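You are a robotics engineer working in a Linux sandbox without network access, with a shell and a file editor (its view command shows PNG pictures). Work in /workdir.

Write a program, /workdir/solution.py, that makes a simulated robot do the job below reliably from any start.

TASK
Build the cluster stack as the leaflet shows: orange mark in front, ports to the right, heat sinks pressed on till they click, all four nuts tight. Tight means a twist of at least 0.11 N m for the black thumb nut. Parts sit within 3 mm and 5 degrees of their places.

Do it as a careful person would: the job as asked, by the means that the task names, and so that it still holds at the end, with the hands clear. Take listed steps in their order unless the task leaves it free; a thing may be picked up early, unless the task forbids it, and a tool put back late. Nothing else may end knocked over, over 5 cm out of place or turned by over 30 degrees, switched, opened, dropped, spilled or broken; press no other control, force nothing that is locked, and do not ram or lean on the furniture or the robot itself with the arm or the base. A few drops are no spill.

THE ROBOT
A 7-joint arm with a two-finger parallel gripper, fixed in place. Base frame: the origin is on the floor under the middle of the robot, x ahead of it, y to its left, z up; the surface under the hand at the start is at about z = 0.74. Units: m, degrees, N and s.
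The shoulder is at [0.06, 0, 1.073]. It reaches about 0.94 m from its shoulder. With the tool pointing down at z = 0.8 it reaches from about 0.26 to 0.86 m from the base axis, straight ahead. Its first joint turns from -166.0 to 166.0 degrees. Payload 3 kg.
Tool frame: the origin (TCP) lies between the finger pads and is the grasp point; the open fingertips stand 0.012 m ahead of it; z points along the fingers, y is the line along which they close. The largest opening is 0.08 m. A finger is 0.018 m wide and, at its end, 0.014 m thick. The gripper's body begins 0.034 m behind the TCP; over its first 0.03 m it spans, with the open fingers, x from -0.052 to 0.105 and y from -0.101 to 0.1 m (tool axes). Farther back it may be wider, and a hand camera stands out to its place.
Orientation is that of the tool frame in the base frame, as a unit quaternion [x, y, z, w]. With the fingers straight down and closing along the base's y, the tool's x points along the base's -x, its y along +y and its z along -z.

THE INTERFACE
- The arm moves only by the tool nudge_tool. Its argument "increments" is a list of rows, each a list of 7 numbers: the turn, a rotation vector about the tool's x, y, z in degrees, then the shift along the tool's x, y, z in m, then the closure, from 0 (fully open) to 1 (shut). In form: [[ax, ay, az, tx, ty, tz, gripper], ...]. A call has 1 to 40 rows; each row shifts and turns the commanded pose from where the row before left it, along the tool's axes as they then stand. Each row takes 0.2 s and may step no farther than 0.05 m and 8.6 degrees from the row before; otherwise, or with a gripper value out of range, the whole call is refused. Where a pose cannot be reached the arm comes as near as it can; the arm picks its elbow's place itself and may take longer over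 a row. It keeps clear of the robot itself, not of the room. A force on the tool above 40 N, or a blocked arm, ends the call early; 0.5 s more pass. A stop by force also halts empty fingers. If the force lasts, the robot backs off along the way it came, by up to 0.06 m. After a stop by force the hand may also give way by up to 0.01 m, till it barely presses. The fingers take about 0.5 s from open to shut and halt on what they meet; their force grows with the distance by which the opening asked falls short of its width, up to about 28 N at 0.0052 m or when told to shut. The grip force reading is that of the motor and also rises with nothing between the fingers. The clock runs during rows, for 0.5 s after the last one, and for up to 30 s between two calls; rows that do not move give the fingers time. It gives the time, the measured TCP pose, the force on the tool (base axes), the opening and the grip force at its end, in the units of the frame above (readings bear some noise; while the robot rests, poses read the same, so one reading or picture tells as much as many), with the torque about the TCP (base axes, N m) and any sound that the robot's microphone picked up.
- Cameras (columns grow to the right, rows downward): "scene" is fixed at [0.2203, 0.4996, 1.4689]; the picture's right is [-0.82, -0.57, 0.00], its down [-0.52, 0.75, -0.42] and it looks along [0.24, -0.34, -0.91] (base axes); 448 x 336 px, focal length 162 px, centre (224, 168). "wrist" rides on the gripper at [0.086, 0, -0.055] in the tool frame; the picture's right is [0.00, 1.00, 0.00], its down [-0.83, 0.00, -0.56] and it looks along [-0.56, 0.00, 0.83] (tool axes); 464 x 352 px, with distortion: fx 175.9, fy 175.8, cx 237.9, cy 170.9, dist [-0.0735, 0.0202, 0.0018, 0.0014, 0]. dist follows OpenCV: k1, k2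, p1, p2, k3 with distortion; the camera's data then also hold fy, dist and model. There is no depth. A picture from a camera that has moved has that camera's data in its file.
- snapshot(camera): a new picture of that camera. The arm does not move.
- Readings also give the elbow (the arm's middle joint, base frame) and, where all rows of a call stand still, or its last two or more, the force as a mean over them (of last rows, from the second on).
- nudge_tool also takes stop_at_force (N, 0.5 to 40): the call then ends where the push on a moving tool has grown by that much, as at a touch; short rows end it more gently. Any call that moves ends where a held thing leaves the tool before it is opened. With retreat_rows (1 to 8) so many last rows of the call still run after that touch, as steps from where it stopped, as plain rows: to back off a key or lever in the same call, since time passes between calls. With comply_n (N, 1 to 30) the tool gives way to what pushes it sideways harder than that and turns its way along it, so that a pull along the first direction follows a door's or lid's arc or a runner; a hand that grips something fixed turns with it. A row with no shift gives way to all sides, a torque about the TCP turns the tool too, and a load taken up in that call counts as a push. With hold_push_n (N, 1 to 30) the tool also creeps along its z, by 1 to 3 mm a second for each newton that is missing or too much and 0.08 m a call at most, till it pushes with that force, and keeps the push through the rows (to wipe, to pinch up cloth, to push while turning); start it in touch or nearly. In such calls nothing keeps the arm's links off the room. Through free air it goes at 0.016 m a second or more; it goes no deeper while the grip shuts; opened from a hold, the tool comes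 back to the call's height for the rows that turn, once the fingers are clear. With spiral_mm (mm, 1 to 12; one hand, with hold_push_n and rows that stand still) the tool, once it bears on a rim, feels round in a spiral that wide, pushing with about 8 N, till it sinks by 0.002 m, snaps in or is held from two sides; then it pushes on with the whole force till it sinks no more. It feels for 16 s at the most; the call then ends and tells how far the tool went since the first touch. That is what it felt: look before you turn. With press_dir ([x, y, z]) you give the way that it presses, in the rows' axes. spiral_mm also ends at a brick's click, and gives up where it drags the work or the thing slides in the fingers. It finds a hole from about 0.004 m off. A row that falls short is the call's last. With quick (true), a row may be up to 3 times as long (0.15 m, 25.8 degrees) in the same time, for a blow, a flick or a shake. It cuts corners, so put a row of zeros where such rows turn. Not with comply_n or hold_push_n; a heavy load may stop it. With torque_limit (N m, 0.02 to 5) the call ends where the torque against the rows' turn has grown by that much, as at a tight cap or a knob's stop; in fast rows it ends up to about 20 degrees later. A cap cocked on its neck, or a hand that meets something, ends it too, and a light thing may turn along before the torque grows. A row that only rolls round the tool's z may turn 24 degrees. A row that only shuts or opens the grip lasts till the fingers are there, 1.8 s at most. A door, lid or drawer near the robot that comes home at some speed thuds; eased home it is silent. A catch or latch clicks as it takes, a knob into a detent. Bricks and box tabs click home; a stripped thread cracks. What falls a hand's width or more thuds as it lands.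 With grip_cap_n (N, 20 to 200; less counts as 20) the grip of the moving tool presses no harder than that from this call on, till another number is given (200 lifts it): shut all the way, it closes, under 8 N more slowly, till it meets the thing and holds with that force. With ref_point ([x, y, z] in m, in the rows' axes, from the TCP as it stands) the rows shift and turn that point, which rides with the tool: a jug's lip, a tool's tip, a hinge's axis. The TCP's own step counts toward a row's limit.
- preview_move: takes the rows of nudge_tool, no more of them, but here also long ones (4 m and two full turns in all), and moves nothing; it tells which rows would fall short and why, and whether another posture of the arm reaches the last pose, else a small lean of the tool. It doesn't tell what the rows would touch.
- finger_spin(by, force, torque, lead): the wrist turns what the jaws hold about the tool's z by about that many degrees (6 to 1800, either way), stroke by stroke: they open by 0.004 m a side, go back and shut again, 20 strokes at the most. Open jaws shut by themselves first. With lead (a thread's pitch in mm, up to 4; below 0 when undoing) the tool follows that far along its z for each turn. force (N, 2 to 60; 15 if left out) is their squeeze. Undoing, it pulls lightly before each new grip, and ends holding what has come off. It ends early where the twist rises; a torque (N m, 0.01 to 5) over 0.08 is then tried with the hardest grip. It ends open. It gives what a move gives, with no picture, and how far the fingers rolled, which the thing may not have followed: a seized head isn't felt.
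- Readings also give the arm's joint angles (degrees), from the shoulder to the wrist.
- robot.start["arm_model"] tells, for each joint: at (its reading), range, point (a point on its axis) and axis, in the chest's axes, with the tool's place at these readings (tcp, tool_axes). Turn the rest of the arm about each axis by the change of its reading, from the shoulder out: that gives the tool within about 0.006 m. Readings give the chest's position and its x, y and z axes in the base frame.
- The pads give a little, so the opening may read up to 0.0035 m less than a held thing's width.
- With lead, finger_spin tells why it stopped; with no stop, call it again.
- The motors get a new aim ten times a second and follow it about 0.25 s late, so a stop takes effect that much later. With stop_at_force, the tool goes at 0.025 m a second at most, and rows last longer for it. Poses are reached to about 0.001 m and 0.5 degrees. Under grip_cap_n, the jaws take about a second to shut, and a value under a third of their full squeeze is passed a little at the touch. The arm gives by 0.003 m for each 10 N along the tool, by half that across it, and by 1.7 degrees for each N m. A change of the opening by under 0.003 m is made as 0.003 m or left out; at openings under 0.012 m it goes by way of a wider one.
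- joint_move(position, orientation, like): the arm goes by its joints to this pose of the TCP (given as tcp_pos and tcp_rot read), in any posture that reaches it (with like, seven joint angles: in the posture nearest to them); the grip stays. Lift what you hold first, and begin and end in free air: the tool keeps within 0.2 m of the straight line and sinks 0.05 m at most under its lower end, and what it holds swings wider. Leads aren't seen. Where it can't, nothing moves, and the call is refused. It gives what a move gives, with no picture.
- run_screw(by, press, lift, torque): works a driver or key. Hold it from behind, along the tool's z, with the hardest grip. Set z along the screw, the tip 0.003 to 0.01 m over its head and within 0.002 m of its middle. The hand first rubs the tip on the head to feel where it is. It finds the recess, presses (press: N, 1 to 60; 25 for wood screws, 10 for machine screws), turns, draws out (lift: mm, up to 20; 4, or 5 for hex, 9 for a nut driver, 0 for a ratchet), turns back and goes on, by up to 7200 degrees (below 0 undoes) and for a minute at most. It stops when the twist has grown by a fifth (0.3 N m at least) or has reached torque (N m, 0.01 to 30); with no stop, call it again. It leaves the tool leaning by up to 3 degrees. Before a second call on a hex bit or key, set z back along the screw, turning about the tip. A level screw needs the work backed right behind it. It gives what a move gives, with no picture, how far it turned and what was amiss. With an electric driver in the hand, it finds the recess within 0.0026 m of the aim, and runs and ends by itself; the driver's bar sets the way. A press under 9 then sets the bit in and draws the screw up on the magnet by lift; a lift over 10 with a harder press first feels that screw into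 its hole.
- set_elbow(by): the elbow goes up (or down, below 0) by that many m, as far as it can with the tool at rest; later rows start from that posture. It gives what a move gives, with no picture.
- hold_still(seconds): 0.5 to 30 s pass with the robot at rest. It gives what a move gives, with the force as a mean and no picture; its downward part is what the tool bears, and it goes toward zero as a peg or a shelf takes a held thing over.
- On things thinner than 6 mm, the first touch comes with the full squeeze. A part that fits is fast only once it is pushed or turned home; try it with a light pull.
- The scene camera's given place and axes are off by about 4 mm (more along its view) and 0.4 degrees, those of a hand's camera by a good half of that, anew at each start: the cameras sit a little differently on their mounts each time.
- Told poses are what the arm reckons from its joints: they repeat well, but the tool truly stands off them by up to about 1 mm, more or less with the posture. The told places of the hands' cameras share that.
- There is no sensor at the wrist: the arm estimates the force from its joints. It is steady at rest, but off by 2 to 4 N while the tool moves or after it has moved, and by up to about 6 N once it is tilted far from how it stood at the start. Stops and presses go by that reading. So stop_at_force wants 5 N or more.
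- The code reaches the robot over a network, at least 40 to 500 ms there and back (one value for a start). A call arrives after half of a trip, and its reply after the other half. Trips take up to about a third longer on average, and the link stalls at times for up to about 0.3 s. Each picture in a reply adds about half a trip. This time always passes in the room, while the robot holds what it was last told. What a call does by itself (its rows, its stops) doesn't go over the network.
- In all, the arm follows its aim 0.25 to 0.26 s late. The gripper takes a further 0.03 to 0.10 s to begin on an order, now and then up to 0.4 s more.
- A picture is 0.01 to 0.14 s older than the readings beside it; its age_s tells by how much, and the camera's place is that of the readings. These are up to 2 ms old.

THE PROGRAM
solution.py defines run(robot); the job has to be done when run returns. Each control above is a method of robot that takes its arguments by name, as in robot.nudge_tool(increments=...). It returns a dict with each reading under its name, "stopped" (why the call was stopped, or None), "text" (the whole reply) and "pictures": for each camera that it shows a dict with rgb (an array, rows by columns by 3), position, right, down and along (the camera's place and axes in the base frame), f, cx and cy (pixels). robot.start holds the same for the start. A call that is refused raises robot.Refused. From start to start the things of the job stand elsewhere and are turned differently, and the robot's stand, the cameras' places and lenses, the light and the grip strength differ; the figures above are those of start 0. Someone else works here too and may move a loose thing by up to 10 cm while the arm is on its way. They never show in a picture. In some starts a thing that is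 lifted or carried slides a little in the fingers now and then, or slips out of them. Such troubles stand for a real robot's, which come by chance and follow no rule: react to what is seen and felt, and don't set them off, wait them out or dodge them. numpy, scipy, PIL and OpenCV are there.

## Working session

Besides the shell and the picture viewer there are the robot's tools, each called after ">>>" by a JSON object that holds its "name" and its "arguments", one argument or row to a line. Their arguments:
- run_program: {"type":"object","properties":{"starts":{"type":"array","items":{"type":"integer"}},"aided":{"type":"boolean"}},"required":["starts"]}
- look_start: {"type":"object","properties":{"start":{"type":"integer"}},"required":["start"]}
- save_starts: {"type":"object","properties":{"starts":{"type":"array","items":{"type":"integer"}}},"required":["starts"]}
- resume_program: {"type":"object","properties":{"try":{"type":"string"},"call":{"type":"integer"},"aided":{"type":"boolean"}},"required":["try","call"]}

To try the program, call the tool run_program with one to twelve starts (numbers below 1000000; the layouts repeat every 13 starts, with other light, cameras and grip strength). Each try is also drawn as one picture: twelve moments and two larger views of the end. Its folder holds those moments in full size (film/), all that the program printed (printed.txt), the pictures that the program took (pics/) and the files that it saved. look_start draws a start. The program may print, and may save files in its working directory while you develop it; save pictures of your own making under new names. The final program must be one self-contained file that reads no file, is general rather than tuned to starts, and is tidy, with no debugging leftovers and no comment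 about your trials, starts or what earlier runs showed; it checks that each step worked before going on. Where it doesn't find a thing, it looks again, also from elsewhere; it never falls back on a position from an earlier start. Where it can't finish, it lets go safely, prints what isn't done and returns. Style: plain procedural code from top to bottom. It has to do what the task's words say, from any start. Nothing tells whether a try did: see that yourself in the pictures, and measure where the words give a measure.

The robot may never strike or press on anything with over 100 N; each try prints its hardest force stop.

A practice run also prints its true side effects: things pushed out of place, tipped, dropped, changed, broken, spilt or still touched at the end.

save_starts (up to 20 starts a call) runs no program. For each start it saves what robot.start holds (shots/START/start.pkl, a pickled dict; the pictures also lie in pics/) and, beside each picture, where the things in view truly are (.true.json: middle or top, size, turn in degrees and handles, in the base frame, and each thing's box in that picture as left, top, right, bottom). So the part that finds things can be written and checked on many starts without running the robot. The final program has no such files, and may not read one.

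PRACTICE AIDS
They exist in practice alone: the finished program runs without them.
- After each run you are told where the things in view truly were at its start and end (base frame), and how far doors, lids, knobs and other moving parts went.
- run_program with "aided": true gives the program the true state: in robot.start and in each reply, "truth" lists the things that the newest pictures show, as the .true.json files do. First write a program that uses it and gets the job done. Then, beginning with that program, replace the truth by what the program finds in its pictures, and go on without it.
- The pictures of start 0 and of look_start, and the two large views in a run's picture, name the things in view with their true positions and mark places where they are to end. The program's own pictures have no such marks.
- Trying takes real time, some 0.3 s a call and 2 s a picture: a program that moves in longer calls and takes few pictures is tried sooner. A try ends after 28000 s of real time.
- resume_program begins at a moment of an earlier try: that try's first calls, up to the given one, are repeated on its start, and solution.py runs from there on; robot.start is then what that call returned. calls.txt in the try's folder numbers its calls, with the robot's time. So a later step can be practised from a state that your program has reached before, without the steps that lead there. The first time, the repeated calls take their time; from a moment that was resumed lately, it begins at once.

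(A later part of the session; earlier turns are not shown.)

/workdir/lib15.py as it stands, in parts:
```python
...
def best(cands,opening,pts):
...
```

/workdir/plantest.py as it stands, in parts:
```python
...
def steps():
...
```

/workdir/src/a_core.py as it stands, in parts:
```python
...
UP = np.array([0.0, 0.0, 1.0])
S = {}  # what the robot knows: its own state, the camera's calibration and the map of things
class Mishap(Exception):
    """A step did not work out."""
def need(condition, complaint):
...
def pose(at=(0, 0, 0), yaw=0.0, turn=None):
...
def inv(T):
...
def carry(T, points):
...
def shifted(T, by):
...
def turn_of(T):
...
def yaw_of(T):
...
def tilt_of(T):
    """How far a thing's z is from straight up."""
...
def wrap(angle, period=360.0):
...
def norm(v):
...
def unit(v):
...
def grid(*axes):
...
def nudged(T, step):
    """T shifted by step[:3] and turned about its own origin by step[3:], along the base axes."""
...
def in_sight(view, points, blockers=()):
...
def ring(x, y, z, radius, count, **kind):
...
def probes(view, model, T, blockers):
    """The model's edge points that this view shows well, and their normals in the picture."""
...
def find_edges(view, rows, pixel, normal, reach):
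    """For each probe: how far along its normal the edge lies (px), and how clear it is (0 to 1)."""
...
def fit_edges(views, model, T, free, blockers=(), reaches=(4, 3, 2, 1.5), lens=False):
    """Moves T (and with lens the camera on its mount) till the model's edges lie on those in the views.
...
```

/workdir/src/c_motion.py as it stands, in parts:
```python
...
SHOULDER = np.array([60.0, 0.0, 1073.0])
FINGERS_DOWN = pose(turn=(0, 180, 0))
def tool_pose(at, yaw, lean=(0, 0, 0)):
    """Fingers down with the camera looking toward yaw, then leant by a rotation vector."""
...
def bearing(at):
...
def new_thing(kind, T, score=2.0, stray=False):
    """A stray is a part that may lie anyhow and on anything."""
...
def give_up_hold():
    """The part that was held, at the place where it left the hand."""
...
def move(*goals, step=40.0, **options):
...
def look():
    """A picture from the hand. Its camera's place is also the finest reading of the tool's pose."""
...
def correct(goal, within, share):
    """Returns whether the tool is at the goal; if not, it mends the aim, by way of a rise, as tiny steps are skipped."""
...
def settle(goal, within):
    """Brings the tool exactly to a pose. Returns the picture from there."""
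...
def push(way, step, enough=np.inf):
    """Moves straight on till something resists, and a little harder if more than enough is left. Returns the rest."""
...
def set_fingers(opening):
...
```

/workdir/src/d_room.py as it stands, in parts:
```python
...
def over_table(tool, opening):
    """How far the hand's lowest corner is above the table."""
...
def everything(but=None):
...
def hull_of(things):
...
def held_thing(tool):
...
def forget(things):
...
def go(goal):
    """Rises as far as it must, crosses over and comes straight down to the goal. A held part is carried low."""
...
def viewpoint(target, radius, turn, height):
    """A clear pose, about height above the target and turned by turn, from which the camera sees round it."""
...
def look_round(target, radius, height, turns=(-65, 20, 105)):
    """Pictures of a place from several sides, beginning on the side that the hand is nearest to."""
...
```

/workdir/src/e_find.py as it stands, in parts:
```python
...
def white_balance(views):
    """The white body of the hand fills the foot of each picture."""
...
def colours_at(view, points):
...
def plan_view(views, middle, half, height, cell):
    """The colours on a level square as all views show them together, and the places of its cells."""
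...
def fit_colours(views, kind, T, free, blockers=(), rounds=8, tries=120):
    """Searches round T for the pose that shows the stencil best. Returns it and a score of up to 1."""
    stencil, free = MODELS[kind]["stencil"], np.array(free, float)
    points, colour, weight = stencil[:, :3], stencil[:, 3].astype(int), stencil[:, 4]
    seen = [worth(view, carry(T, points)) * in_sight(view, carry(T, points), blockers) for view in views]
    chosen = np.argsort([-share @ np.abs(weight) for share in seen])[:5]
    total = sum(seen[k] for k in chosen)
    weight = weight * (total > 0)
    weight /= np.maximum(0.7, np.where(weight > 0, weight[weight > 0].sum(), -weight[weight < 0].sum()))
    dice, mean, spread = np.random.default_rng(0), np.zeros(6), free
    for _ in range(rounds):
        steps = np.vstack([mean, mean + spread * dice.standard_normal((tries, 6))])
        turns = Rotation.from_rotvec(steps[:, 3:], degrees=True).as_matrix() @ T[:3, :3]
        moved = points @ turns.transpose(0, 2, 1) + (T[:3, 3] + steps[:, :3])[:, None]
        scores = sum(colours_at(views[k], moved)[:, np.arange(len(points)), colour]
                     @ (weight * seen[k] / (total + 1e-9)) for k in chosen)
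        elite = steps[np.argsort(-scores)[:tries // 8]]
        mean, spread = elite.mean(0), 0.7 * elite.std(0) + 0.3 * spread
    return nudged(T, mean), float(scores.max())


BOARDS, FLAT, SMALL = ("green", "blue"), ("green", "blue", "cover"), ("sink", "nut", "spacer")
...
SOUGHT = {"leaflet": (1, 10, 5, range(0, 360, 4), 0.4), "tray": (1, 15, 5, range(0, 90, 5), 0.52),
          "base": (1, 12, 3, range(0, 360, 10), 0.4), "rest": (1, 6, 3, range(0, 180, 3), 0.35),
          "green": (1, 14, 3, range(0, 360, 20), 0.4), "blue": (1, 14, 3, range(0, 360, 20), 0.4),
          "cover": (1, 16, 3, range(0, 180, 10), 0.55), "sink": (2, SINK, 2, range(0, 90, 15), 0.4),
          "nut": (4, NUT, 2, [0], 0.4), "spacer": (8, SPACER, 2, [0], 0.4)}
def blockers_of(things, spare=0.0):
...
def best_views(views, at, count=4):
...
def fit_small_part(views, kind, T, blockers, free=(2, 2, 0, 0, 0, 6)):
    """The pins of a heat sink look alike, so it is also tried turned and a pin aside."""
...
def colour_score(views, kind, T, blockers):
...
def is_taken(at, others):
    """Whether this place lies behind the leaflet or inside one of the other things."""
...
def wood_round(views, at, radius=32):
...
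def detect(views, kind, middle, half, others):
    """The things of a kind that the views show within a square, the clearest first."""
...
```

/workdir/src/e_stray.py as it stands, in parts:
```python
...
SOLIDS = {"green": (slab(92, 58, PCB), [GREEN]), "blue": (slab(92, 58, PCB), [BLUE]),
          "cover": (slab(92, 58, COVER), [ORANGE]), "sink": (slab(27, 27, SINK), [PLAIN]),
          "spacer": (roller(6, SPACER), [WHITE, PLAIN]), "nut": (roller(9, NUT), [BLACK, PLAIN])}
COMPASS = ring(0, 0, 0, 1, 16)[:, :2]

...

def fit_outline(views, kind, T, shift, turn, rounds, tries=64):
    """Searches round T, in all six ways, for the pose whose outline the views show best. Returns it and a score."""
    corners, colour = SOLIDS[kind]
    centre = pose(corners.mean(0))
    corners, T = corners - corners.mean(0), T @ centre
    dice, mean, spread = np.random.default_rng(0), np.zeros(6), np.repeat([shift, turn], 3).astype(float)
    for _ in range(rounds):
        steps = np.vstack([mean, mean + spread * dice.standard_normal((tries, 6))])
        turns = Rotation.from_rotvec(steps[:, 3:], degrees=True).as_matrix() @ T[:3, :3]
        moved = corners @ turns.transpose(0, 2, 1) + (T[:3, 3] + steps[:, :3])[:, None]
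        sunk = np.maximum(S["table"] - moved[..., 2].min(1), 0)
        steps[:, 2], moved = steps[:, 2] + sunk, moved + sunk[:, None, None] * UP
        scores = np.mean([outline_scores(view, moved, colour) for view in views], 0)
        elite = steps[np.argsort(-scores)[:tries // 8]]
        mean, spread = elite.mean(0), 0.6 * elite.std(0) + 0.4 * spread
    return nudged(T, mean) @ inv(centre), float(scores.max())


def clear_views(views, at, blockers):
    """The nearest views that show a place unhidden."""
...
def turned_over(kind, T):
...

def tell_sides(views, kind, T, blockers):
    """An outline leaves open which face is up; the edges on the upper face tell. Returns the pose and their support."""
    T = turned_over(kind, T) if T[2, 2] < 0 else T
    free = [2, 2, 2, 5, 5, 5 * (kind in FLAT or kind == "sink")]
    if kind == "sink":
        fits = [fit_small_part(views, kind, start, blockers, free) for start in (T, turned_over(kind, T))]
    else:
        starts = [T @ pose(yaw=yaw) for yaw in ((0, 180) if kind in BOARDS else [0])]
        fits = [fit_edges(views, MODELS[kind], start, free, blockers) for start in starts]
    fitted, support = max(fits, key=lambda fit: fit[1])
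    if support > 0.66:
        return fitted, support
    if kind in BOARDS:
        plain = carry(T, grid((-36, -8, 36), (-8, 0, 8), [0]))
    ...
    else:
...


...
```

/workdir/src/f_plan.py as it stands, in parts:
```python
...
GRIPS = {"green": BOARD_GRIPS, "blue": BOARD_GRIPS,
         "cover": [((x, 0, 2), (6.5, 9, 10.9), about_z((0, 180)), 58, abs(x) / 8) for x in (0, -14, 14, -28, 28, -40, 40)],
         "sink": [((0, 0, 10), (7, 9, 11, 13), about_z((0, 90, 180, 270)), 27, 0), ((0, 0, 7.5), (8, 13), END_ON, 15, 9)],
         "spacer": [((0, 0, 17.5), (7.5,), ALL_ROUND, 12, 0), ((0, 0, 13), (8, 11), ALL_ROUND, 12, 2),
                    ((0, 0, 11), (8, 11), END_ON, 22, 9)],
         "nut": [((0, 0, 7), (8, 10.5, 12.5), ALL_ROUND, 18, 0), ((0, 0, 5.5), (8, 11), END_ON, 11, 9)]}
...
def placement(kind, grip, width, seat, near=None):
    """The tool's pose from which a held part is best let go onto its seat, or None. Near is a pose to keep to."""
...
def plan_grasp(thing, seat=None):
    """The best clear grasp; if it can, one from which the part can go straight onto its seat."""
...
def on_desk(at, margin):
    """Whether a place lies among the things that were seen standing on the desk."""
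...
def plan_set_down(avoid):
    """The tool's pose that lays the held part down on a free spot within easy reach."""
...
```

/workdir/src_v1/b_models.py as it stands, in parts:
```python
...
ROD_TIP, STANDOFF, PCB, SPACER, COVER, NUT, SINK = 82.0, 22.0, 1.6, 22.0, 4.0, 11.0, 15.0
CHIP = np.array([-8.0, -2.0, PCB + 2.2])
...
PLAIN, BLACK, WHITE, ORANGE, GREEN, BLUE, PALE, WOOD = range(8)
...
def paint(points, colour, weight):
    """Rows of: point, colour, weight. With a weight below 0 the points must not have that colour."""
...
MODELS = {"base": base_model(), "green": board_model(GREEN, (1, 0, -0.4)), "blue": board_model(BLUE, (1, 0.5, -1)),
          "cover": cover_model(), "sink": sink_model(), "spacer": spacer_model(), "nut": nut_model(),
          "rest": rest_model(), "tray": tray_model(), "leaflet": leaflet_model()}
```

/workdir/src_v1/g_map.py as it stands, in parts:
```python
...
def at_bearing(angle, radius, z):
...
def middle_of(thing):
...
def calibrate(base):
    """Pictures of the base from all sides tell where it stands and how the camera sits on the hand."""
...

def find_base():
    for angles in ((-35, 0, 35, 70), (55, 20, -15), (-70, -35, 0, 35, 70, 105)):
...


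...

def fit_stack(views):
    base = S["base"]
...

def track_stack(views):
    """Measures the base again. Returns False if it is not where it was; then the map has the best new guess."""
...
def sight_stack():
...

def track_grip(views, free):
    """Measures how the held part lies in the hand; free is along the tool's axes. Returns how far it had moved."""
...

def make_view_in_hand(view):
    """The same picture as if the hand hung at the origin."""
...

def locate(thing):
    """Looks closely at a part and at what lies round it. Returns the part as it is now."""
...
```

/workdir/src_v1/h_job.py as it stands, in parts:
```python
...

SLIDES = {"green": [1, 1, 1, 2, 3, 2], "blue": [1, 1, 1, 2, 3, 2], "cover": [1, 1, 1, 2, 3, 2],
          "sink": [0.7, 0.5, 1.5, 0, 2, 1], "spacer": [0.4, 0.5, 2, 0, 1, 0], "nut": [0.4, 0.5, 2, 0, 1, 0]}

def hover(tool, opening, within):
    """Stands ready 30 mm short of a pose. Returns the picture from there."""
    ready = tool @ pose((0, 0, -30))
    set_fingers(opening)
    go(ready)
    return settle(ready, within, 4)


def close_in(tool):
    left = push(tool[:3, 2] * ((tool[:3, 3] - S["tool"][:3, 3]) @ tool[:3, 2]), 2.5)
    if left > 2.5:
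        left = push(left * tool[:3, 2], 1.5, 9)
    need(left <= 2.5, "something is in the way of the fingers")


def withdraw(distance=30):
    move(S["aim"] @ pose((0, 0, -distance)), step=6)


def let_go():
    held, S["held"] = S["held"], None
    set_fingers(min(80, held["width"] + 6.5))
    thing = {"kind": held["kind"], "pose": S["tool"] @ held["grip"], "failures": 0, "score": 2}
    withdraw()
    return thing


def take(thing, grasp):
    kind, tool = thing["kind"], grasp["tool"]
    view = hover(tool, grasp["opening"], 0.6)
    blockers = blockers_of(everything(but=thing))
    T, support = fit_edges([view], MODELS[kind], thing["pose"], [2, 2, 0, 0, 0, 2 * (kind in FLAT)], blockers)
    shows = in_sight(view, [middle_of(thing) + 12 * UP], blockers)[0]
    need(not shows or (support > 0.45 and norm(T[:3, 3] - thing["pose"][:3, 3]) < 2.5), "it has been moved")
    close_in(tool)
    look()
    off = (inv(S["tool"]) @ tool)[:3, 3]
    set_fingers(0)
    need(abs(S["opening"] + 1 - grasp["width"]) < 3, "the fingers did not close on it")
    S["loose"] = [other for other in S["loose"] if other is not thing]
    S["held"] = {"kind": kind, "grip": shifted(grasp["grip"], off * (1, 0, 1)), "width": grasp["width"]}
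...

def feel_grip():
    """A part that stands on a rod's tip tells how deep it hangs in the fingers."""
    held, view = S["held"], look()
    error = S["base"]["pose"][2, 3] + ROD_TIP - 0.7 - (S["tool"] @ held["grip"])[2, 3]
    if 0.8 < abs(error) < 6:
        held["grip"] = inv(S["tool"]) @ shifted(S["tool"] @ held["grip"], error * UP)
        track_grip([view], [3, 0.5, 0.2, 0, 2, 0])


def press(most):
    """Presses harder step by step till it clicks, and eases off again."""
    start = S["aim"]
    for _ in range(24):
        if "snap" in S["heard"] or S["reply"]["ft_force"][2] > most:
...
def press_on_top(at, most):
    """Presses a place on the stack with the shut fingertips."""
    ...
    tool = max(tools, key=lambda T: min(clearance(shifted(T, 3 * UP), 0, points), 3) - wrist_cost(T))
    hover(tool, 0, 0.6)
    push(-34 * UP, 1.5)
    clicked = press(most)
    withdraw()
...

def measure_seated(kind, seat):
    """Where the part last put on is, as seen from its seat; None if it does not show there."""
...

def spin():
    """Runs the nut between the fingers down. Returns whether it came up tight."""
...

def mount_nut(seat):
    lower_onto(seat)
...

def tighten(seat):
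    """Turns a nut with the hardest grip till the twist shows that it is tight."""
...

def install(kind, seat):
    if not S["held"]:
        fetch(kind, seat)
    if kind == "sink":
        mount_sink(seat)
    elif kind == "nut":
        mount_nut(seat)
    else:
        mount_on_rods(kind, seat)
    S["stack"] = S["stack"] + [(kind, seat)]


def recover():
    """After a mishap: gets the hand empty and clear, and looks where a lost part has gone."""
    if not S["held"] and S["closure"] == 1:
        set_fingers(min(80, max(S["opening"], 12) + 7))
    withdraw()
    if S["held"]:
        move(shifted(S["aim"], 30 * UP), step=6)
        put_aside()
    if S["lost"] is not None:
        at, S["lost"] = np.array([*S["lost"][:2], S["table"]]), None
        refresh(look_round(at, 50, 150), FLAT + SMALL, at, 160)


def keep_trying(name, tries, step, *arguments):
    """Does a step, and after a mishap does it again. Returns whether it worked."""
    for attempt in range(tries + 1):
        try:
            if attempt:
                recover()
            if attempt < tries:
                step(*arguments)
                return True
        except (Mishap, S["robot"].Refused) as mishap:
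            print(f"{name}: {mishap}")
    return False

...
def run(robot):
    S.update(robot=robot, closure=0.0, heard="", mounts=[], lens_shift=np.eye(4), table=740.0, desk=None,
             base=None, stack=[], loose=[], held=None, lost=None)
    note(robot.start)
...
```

```bash
cd /workdir; python3 - <<'E'
def sub(f,a,b,n=1):
    s=open(f).read(); assert s.count(a)>=1,(f,a); open(f,'w').write(s.replace(a,b) if n==0 else s.replace(a,b,n))
def cut(f,a,b,new):
    s=open(f).read(); i=s.index(a); j=s.index(b,i) if b else len(s); open(f,'w').write(s[:i]+new+s[j:])
f='src/e_stray.py'
sub(f,'''COMPASS =''','''EITHER_WAY_UP = ("cover", "spacer", "nut")
COMPASS =''')
sub(f,'''def fit_outline(views, kind, T, shift, turn, rounds, tries=64):
    """Searches round T, in all six ways, for the pose whose outline the views show best. Returns it and a score."""''','''def fit_outline(views, kind, T, free, rounds, tries=64):
    """Searches round T for the pose whose outline the views show best. Returns it and a score of up to 1."""''')
sub(f,'''np.repeat([shift, turn], 3).astype(float)''','''np.array(free, float)''')
cut(f,'def tell_sides(',None,'''def with_axis(kind, T, axis):
    """The part with its middle where T has it, its z along axis and its y level."""
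    centre, y = pose(SOLIDS[kind][0].mean(0)), unit(np.cross(UP, axis) + (0, 1e-6, 0))
    out = T @ centre
    out[:3, :3] = np.column_stack([np.cross(y, axis), y, axis])
    return out @ inv(centre)


def resting_poses(kind, T):
    """The ways in which a small part can rest on the table at the place of T."""
    axes = [T[:3, k] * (1, 1, 0) for k in (0, 1, 2) if abs(T[2, k]) < 0.75]
    poses = [with_axis(kind, T, UP) @ pose(yaw=np.degrees(np.arctan2(axes[0][1], axes[0][0]))),
             *(with_axis(kind, T, unit(axis)) for axis in axes)]
    return [shifted(T, (S["table"] - carry(T, SOLIDS[kind][0])[:, 2].min()) * UP) for T in poses]


def evidence(views, kind, T, blockers):
    """How many of the edges that should show on the part's upper face do show, less those that do not."""
    total = 0.0
    for view in views:
        rows, pixel, normal = probes(view, MODELS[kind], T, blockers)
        if len(rows):
            offset, clear = find_edges(view, rows, pixel, normal, 1.5)
            total += np.sum((clear > 0.3) & (np.abs(offset) < 0.8)) - 0.6 * len(rows)
    return total


def fit_face(views, kind, T, blockers):
    """Fits the edges of a part's upper face, in each turn that its outline leaves open."""
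    free = [2, 2, 2, 4, 4, 5 * (kind in FLAT or kind == "sink")]
    if kind == "sink":
        return fit_small_part(views, kind, T, blockers, free)
    starts = [T @ pose(yaw=yaw) for yaw in ((0, 180) if kind in BOARDS else [0])]
    return max((fit_edges(views, MODELS[kind], start, free, blockers) for start in starts), key=lambda fit: fit[1])


def fit_stray(views, kind, at, blockers):
    """The part whose middle is about at this place: its pose, outline score and edge support."""
    corners = SOLIDS[kind][0]
    size = norm(corners - corners.mean(0)).max()
    tips = [(0, 0, 0), *(55 * ring(0, 0, 0, 1, 4)[:, :3])] if kind in FLAT else [(0, 0, 0), (90, 0, 0)]
    starts = [pose(at, yaw) @ pose(turn=tip) @ pose(-corners.mean(0)) for tip in tips for yaw in range(0, 180, 36)]
    rough = sorted((fit_outline(views, kind, T, [size / 5] * 3 + [16] * 3, 5, 40) for T in starts), key=lambda f: -f[1])
    T, score = max((fit_outline(views, kind, T, [size / 12] * 3 + [8] * 3, 12) for T, _ in rough[:3]),
                   key=lambda fit: fit[1])
    if kind in SMALL and carry(T, corners)[:, 2].min() < S["table"] + 4:
        rests = [fit_outline(views, kind, start, [2, 2, 0, 0, 0, 15], 10) for start in resting_poses(kind, T)]
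        T, score = max([(T, score), *rests], key=lambda fit: fit[1] - 0.08 * (fit[0] is T))
    T = turned_over(kind, T) if T[2, 2] < 0 else T
    upright = [with_axis(kind, T, UP) @ pose(yaw=yaw_of(T))] if kind in SMALL and tilt_of(T) > 5 else []
    fitted, support = max((fit_face(views, kind, start, blockers) for start in [T, *upright]), key=lambda fit: fit[1])
    if support > (0.66 if kind in FLAT else 0.78) and tilt_of(fitted) < 60:
        return fitted, score, support
    if kind in BOARDS:
        bare = carry(T, grid((-36, -8, 36), (-8, 0, 8), [0]))
        if np.mean([colours_at(view, bare)[:, SOLIDS[kind][1]].mean() for view in views]) < 0.55:
            return fitted, score, support
        return ports_below(kind, turned_over(kind, T)), score, 0.0
    if kind == "sink":
        T = max((T, turned_over(kind, T)),
                key=lambda side: evidence(views, kind, fit_face(views, kind, side, blockers)[0], blockers))
    return (T if kind in ("cover", "sink") else with_axis(kind, T, T[:3, 2])), score, 0.0


def ports_below(kind, T):
    """A board on its face stands highest at the end that has the ports."""
    return T if T[2, 0] > 0 else T @ pose(yaw=180)


def detect_strays(views, kind, middle, half, heights, others):
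    """Parts of a kind within a square, however they lie and at any of these heights; the clearest first."""
    corners, colour = SOLIDS[kind]
    size = norm(corners - corners.mean(0)).max()
    stencil = np.vstack([paint(ring(0, 0, 0, size * share, 16), one, weight / len(colour)) for one in colour
                         for share, weight in ((0.15, 0.5), (0.35, 0.5), (1.2, -1))])
    spots = [(score, T[:3, 3] + height * UP) for height in heights
             for T, score in scan(views, stencil, middle, half, height, 4 if kind in FLAT else 2, [0], 20)]
    blockers, tried, found = blockers_of(others), [], []
    for _, at in sorted(spots, key=lambda spot: -spot[0]):
        near = clear_views(views, at, blockers)
        if len(tried) == (3 if kind in FLAT else 8) or len(near) < 2 or any(norm(at - old) < size for old in tried):
            continue
        if is_taken(at, [thing for thing in others if kind in SMALL or thing["kind"] == "leaflet"]):
            continue
        tried.append(at)
        T, score, support = fit_stray(near, kind, at, blockers)
        if score + support > 0.5 and (kind in FLAT or not is_taken(carry(T, corners.mean(0)), others + found)):
            found.append(new_thing(kind, T, score + support, stray=True))
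    return sorted(found, key=lambda thing: -thing["score"])
''')

f='src/g_map.py'
cut(f,'def find_base','def fit_stack','''def look_from(places):
    """Pictures straight down from places given as bearing, radius and height above the table."""
    views = []
    for angle, radius, height in places:
        go(tool_pose(at_bearing(angle, radius, S["table"] + height), angle))
        views.append(look())
    return views


def find_base():
    """Looks round from high up, then more closely at each thing that may be the base."""
    for angles in ((-35, 0, 35, 70), (55, 20, -15), (-70, -35, 0, 35, 70, 105)):
        S["loose"] = []
        far = look_from((angle, 460, 300) for angle in angles)
        white_balance(far)
        for guess in detect(far, "base", (300, 0), 750, [])[:3]:
            at = guess["pose"][:3, 3]
            if wood_round(far, at, 95) < 0.5:
                continue
            radius = np.clip(norm(at[:2] - SHOULDER[:2]) - 50, 400, 620)
            near = look_from((bearing(at) + aside, radius, 230) for aside in (14, 0, -14))
            S["loose"] = detect(far + near, "leaflet", at, 400, [])[:1]
            S["loose"] += detect(far + near, "tray", at, 600, S["loose"])[:1]
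            if any(base["score"] > 0.55 and calibrate(base) for base in detect(near, "base", at, 130, S["loose"])[:1]):
                return
    raise Mishap("the base was not found")


def loose(kind):
    return [thing for thing in S["loose"] if thing["kind"] == kind]


def refresh(views, kinds, middle, half):
    """Brings the map up to date for some kinds of things that stand upright within a square."""
    for kind in kinds:
        old = [thing for thing in loose(kind) if not thing["stray"]]
        forget(old)
        others = everything()
        left = SOUGHT[kind][0] - sum(thing["kind"] == kind for thing in [*others, S["held"] or S["base"]])
        new = detect(views, kind, middle, half, others)[:left + (kind in SMALL)] if left > 0 else []
        for thing in old:
            at = middle_of(thing)
            same = [other for other in new if norm(middle_of(other) - at) < (14 if kind in SMALL else 1e9)]
            for other in same:
                other["failures"] = thing["failures"]
            blockers = blockers_of(others, 1.5)
            in_view = sum(in_sight(view, [at + 12 * UP], blockers)[0] for view in views) >= min(2, len(views))
            gone = np.abs(at[:2] - middle[:2]).max() < half and in_view
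            if not same and not (gone and colour_score(views, kind, thing["pose"], blockers) < 0.55):
                new.append(thing)
        S["loose"] += new


def survey(span):
    """Looks over the desk to either side of the base and maps what lies there. Returns the pictures."""
    middle, views = bearing(S["base"]["pose"][:3, 3]), []
    for radius, way in ((450, 1), (610, -1), (770, 1)):
        for aside in way * np.linspace(-span, span, round(span / 85) + 1):
            T = viewpoint(at_bearing(middle + np.degrees(aside / max(radius, 600)), radius, S["table"]), 30, 0, 190)
            if T is not None:
                go(T)
                views.append(look())
    centre = at_bearing(middle, 640, S["table"])
    track_stack(best_views(views, S["base"]["pose"][:3, 3] + 12 * UP))
    refresh(views, [*FLAT, *([] if loose("rest") else ["rest"]), *SMALL], centre, span + 150)
    plan, cells = plan_view(views, centre, span + 150, 0, 5)
    S["covered"] = cells[plan[..., WOOD] < 0.4][:, :2]
    if S["desk"] is None:
        sure = hull_of([thing for thing in everything() if thing["kind"] not in SMALL or thing["score"] > 1.6])
        S["desk"] = cv2.convexHull(np.float32(sure[sure[:, 2] < S["table"] + 30, :2]))
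    return views


''')
cut(f,'def track_grip','def make_view_in_hand','''def track_grip(views):
    """Measures whether the held part has slid in the fingers."""
    held = S["held"]
    kind, grip = held["kind"], FINGERS_DOWN @ held["grip"]
    views = [make_view_in_hand(view) for view in views]
    T, support = fit_edges(views, MODELS[kind], grip, SLIDES[kind])
    if support < 0.75 and tilt_of(grip) < 45:
        starts = [nudged(grip, np.array([x, 0, -z, 0, pitch, 0]))
                  for x, z, pitch in grid((0, -3, 3), (0, 3, 6), (0, -10, 10))]
        if kind in FLAT:
            starts = [*starts[::4], fit_colours(views[-1:], kind, grip, [5, 3, 5, 8, 10, 8], (), 12)[0]]
        wide = [2, 0.5, 2, 0, 6, 0] if kind in SMALL else [3, 3, 3, 6, 6, 6]
        other, better = max((fit_edges(views, MODELS[kind], start, wide) for start in starts), key=lambda fit: fit[1])
        if better > max(support + 0.15, 0.7):
            T, support = other, better
    hull = MODELS[kind]["hull"]
    moved = norm(carry(T, hull) - carry(grip, hull)).max()
    if support > 0.5 and tilt_of(grip) < 45 and (moved > 0.5 or not held["seen"]):
        held.update(grip=inv(FINGERS_DOWN) @ T, seen=support > 0.65)
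    return moved, support


''')
sub(f,'def track_grip(views)','''# How far a held part is likely to be off, along and about the tool's axes.
SLIDES = {"green": [1, 1, 1, 2, 3, 2], "blue": [1, 1, 1, 2, 3, 2], "cover": [1, 1, 1, 2, 3, 2],
          "sink": [0.7, 0.5, 1.5, 0, 2, 1], "spacer": [0.4, 0.5, 2, 0, 1, 0], "nut": [0.4, 0.5, 2, 0, 1, 0]}


def track_grip(views)''')
cut(f,'def locate(',None,'''def near_stack(at, distance):
    return norm(at[:2] - S["base"]["pose"][:2, 3]) < distance


def look_at(at, radius, height):
    """Pictures of a place; where they show the base well, it is measured again, too."""
    views = look_round(at, radius, height)
    if near_stack(at, 200):
        T, support = fit_stack(views)
        if support > 0.7 and (near_stack(at, 50) or not near_stack(T[:3, 3], 2)):
            S["base"]["pose"] = T
    return views


def locate(thing):
    """Looks closely at a part and at what lies round it. Returns the part as it is now."""
    kind, at, failures = thing["kind"], middle_of(thing), thing["failures"] + 1
    views = look_at(at, *((40, 90) if kind in FLAT else (14, 70)))
    forget([thing] * thing["stray"])
    refresh(views, [kind] * (kind in FLAT) + list(SMALL), at, 110)
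    near = sorted((other for other in loose(kind) if norm(middle_of(other) - at) < 30 or kind in FLAT),
                  key=lambda other: norm(middle_of(other) - at))[:1]
    forget(near)
    free = [2, 2, 2, 3, 3, 3] if kind in FLAT else [2, 2, 0.7, 0, 0, 3 * (kind == "sink")]
    fits = [fit_edges(views, MODELS[kind], one["pose"], free, blockers_of(everything()), (3, 2, 1.5)) for one in near]
    found = [dict(one, pose=T) for one, (T, support) in zip(near, fits) if support >= 0.68]
    if not found:
        heights = np.arange(6, 100, 8)
        heights = heights[np.abs(heights + S["table"] - at[2]) < 25]
        found = detect_strays(views, kind, at, 70 if kind in FLAT else 45, heights, everything())
    S["loose"] += [dict(one, failures=failures) for one in (found or near * (failures < 2))[:1]]
    need(found, "it is not to be seen where it was")
    return S["loose"][-1]


def find_astray():
    """Looks for the part that has left the hand, in ever wider circles round that place."""
    kind, at = S["astray"]["kind"], middle_of(S["astray"])
    on_stack, views, found = near_stack(at, 110), [], []
    places = [(np.array([*at[:2], S["table"] + 10]), 45, 110, 110), (np.array([*at[:2], S["table"]]), 90, 190, 260)]
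    if on_stack:
        places[0] = (S["base"]["pose"][:3, 3] + 25 * UP, 45, 110, 140)
    for middle, radius, height, half in places:
        views += look_at(middle, radius, height)
        found = detect_strays(views, kind, middle, half, range(6, 96 if on_stack else 40, 8), everything())
        if found and found[0]["score"] > 0.6:
            break
    S["loose"] += found[:1]
    S["astray"] = None


def search(kind):
    """Looks over the whole desk for a part of a kind that the map lacks."""
    for span in (330, 520):
        views = survey(span)
        if not loose(kind):
            strays = detect_strays(views, kind, S["base"]["pose"][:3, 3], span, (6, 14, 30, 54), everything())
            S["loose"] += [thing for thing in strays if on_desk(middle_of(thing), -120)][:1 if kind in FLAT else 3]
        if loose(kind):
            return
    raise Mishap("none is to be seen")
''')

f='src/h_job.py'
cut(f,'SLIDES =','def hover','')
cut(f,'def hover','def feel_grip','''def hover(tool, opening, within):
    """Stands ready 30 mm short of a pose. Returns the picture from there."""
    ready = tool @ pose((0, 0, -30))
    set_fingers(opening)
    go(ready)
    return settle(ready, within)


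def close_in(tool):
    way = tool[:3, 2] * ((tool[:3, 3] - S["tool"][:3, 3]) @ tool[:3, 2])
    need(push(way, 2.5, 2.5) <= 2.5, "something is in the way of the fingers")


def withdraw(distance=30):
    move(S["aim"] @ pose((0, 0, -distance)), step=6)


def let_go():
    opening, S["astray"] = min(80, S["held"]["width"] + 6.5), give_up_hold()
    set_fingers(opening)
    withdraw()


def take(thing, grasp):
    kind, tool = thing["kind"], grasp["tool"]
    view = hover(tool, grasp["opening"], 0.6)
    blockers = blockers_of(everything(but=thing))
    if not thing["stray"] and in_sight(view, [middle_of(thing) + 12 * UP], blockers)[0]:
        T, support = fit_edges([view], MODELS[kind], thing["pose"], [2, 2, 0, 0, 0, 2 * (kind in FLAT)], blockers)
        need(support > 0.45 and norm(T[:3, 3] - thing["pose"][:3, 3]) < 2.5, "it has been moved")
    close_in(tool)
    look()
    off = (inv(S["tool"]) @ tool)[:3, 3]
    set_fingers(0)
    need(abs(S["opening"] + 1 - grasp["width"]) < 3, "the fingers did not close on it")
    forget([thing])
    S["held"] = {"kind": kind, "grip": shifted(grasp["grip"], off * (1, 0, 1)), "width": grasp["width"], "seen": False}
    need(move(shifted(S["aim"], 30 * UP), step=5), "it does not come up")
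    track_grip([look()])


def put_aside(avoid=np.zeros((0, 3))):
    """Lays the held part down on the desk; a spot where it stops too early is given up for another."""
    for _ in range(3):
        go(shifted(plan_set_down(avoid), 25 * UP))
        track_grip([look()])
        shape = hull_of([held_thing(S["tool"])])
        if push(-min(shape[:, 2].min() - S["table"] + 0.5, over_table(S["tool"], S["opening"] + 9)) * UP, 2, 6) <= 6:
            break
        avoid = np.vstack([avoid, shape])
        move(shifted(S["aim"], 25 * UP), step=5)
    let_go()
    thing, S["astray"] = S["astray"], None
    if tilt_of(thing["pose"]) < (50 if thing["kind"] != "spacer" else 22):
        thing = new_thing(thing["kind"], pose([*thing["pose"][:2, 3], S["table"]], yaw_of(thing["pose"])))
    S["loose"].append(thing)


def fetch(kind, seat):
    """Picks up a part of this kind, a stray first. One that can't go onto its seat from that grasp is laid down
    again, nearer and more nearly upright."""
    for _ in range(6):
        if not loose(kind):
            search(kind)
        thing = locate(min(loose(kind), key=lambda thing: 300 * thing["failures"] - 400 * min(thing["score"], 1.6)
                           - 1200 * thing["stray"] + norm(middle_of(thing) - S["base"]["pose"][:3, 3])
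                           + norm(middle_of(thing) - SHOULDER)))
        grasp = plan_grasp(thing, seat)
        need(grasp, "the hand can't get at it")
        take(thing, grasp)
        square = not (thing["stray"] or grasp["roll"] or grasp["skew"])
        if (square or S["held"]["seen"]) and placement(kind, S["held"]["grip"], grasp["width"], seat) is not None:
            return
        put_aside(hull_of([thing]))
    raise Mishap("no grasp leads to its seat")


def make_room(steps):
    """Parts that the growing stack would shut in are laid aside while the hand still gets at them."""
    if S["astray"]:
        find_astray()
    built = S["stack"]
    for thing in list(S["loose"]):
        if thing["kind"] in GRIPS and near_stack(middle_of(thing), 170):
            S["stack"] = steps[:max(k for k, (kind, _) in enumerate(steps) if kind == thing["kind"])]
            grasp = plan_grasp(thing)
            S["stack"] = built
            if (grasp is None or grasp["gap"] < 3.5) and thing["failures"] < 3 and plan_grasp(thing):
                thing = locate(thing)
                grasp = plan_grasp(thing)
                need(grasp, "the hand can't get at it")
                take(thing, grasp)
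                put_aside(hull_of([thing]))
                return make_room(steps)


# ---------------------------------------------------------------- mounting the parts

def line_up(seat, aside):
    """Brings the held part to hang just over its seat or rods. Returns the tool's pose in which to let go."""
    held, final, checked = S["held"], None, False
    height = seat[2, 3] + 13 if held["kind"] == "sink" else ROD_TIP + 4
    for attempt in range(12):
        final = placement(held["kind"], held["grip"], held["width"], seat, final)
        need(final is not None, "it lies badly in the hand")
        above = shifted(final, aside + (S["base"]["pose"][2, 3] + height - (final @ held["grip"])[2, 3]) * UP)
        if norm((above - S["tool"])[:3, 3]) > 20 or norm(turn_of(inv(above) @ S["tool"])) > 12:
            go(shifted(above, 8 * UP))
        elif checked and (correct(above, 0.4, 1 if attempt < 2 else 0.7) or attempt == 11):
            return final
        view = look()
        track_grip([view])
        if not checked:
            T, support = fit_stack([view])
            checked = support > 0.45 and near_stack(T[:3, 3], 3.5)
            if not checked:
                track_grip(sight_stack())
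    raise Mishap("it does not stay still")


def lower_onto(seat):
    """Takes the held part down to where it is let go; a nut goes as far as its thread."""
    kind = S["held"]["kind"]
    short = 5.5 if kind == "nut" else 2
    for misses, aside in enumerate([(0, 0, 0), (0, 0, 0), *ring(0, 0, 0, 1.2, 5)[[0, 2, 4, 1, 3], :3]]):
        final = line_up(seat, np.array(aside))
        top = S["tool"][2, 3]
        left = push((final[2, 3] - top) * UP, 1.5)
        entered = top - S["tool"][2, 3] > 8
        if left > short and entered:
            left = push(-left * UP, 1, short)
        if left <= short:
            return
        need(not entered or (kind == "spacer" and left > 30) or kind in FLAT, "its seat is taken")
        if kind in ("spacer", "nut") and not entered:
            feel_grip()
        move(shifted(S["aim"], (top + 6 - S["tool"][2, 3]) * UP), step=4)
        if misses in (0, 3):
            track_grip(sight_stack())
    raise Mishap("it does not go on")


''')
cut(f,'def feel_grip','def press(','''def feel_grip():
    """A part that stands on a rod's tip tells how deep it hangs in the fingers."""
    held, view = S["held"], make_view_in_hand(look())
    error = S["base"]["pose"][2, 3] + ROD_TIP - 0.7 - (S["tool"] @ held["grip"])[2, 3]
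    if 0.8 < abs(error) < 6:
        felt = FINGERS_DOWN @ inv(S["tool"]) @ shifted(S["tool"] @ held["grip"], error * UP)
        held["grip"] = inv(FINGERS_DOWN) @ fit_edges([view], MODELS[held["kind"]], felt, [3, 0.5, 0.2, 0, 2, 0])[0]


''')
cut(f,'def measure_seated','def spin','''def fit_seated(views, kind, seat, blockers):
    """Where a part is as seen from its seat; None if it does not show there."""
    place = S["base"]["pose"] @ seat
    free = [2, 2, 3, *([3, 3, 3] if kind in FLAT else [0, 0, 4 * (kind == "sink")])]
    fits = [fit_edges(views, MODELS[kind], shifted(place, rise * UP), free, blockers) for rise in (0, 4, 9)]
    if kind == "sink":
        fits.append(fit_small_part(views, kind, shifted(place, UP), blockers, (2, 2, 1, 0, 0, 6)))
    T, support = max(fits, key=lambda fit: fit[1])
    S["support"] = support
    return inv(place) @ T if support > 0.6 and colour_score(views, kind, T, blockers) > -1 else None


def measure_seated(kind, seat):
    """Looks at the stack and at a part that should be on it. A heat sink is measured from its board."""
    built = S["stack"]
    S["stack"] = built + [(kind, seat)] * ((kind, id(seat)) not in [(k, id(s)) for k, s in built])
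    try:
        views = sight_stack()
        blockers = blockers_of(everything())
    finally:
        S["stack"] = built
    if kind == "sink":
        board = fit_seated(views, *built[-1], blockers)
        need(board is not None, "the board is not on its seat")
        seat = built[-1][1] @ pose((*board[:2, 3], 0), yaw_of(board)) @ inv(built[-1][1]) @ seat
    return fit_seated(views, kind, seat, blockers_of(everything()))


def clip_on(seat, off):
    """Presses a heat sink that lies squarely on its chip till it clicks. Any other is to be picked up again."""
    thing = new_thing("sink", S["base"]["pose"] @ seat @ off, stray=True)
    square = norm(off[:2, 3]) < 1.1 and abs(wrap(yaw_of(off), 90)) < 3
    if not (square and press_on_top(carry(thing["pose"], SINK * UP), 33)):
        S["loose"], S["astray"] = S["loose"] + [thing], None
        raise Mishap("it did not click" if square else "it does not lie squarely")


''')
cut(f,'def mount_nut','def tighten','')
cut(f,'def install','def keep_trying','''def install(kind, seat):
    """One step of the leaflet. A part that has slipped out of the fingers may have landed on its seat."""
    if S["astray"] and S["astray"]["kind"] != kind:
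        find_astray()
    if not S["astray"]:
        fetch(kind, seat)
        lower_onto(seat)
        if kind == "nut":
            S["astray"] = give_up_hold()
            spin()
        else:
            let_go()
    off = measure_seated(kind, seat)
    if off is not None and kind in FLAT and (off[2, 3] > 1.5 or tilt_of(off) > 2):
        press_on_top(carry(S["base"]["pose"] @ seat @ off, CHIP if kind in BOARDS else COVER * UP), 10)
        off = measure_seated(kind, seat)
    if off is not None and kind == "sink":
        clip_on(seat, off)
        S["stack"], S["astray"] = S["stack"] + [(kind, seat)], None
        return
    if off is None or norm(off[:2, 3]) > 2 or off[2, 3] > (6 if kind == "nut" else 2):
        find_astray()
        raise Mishap("it is not on its seat")
    S["stack"], S["astray"] = S["stack"] + [(kind, seat)], None


def recover():
    """After a mishap: gets the hand empty and clear."""
    if not S["held"] and S["closure"] == 1:
        set_fingers(min(80, max(S["opening"], 12) + 7))
    withdraw()
    if S["held"]:
        move(shifted(S["aim"], 30 * UP), step=6)
        put_aside()


''')
sub(f,'held=None, lost=None)','held=None, astray=None)')
sub(f,'''    hover(tool, 0, 0.6)
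    push(-34 * UP, 1.5)
''','''    hover(tool, 0, 0.6)
    push(-34 * UP, 1.5, 6)
''')
sub(f,'''    start = S["aim"]
    for _ in range(24):''','''    start, S["heard"] = S["aim"], ""
    for _ in range(24):''')
E
grep -n "tilt_of" src/*.py | cut -c1-150
```

```text
src/a_core.py:55:def tilt_of(T):
src/a_core.py:62:    return 180 - tilt_of(T)
src/e_stray.py:116:    upright = [with_axis(kind, T, UP) @ pose(yaw=yaw_of(T))] if kind in SMALL and tilt_of(T) > 5 else []
src/e_stray.py:118:    if support > (0.66 if kind in FLAT else 0.78) and tilt_of(fitted) < 60:
src/f_plan.py:43:    skews = (0, -12, 12, -22, 22, -33, 33) if kind in ("cover", "sink") or (kind in SMALL and tilt_of(T) > 30) else [0]
src/f_plan.py:54:                toppled[way] = tilt_of(lay_down(kind, grip, width) @ grip) if slant > 20 else 0
src/f_plan.py:106:    sides = [T, turned_over(kind, T)] if kind in EITHER_WAY_UP and tilt_of(T) > 30 else [T]
src/f_plan.py:139:    size += 0.6 * tilt_of(level @ held["grip"])
src/g_map.py:145:    if support < 0.75 and tilt_of(grip) < 45:
src/g_map.py:156:    if support > 0.5 and tilt_of(grip) < 45 and (moved > 0.5 or not held["seen"]):
src/h_job.py:58:    if tilt_of(thing["pose"]) < (50 if thing["kind"] != "spacer" else 22):
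src/h_job.py:293:    if off is not None and kind in FLAT and (off[2, 3] > 1.5 or tilt_of(off) > 2):
```

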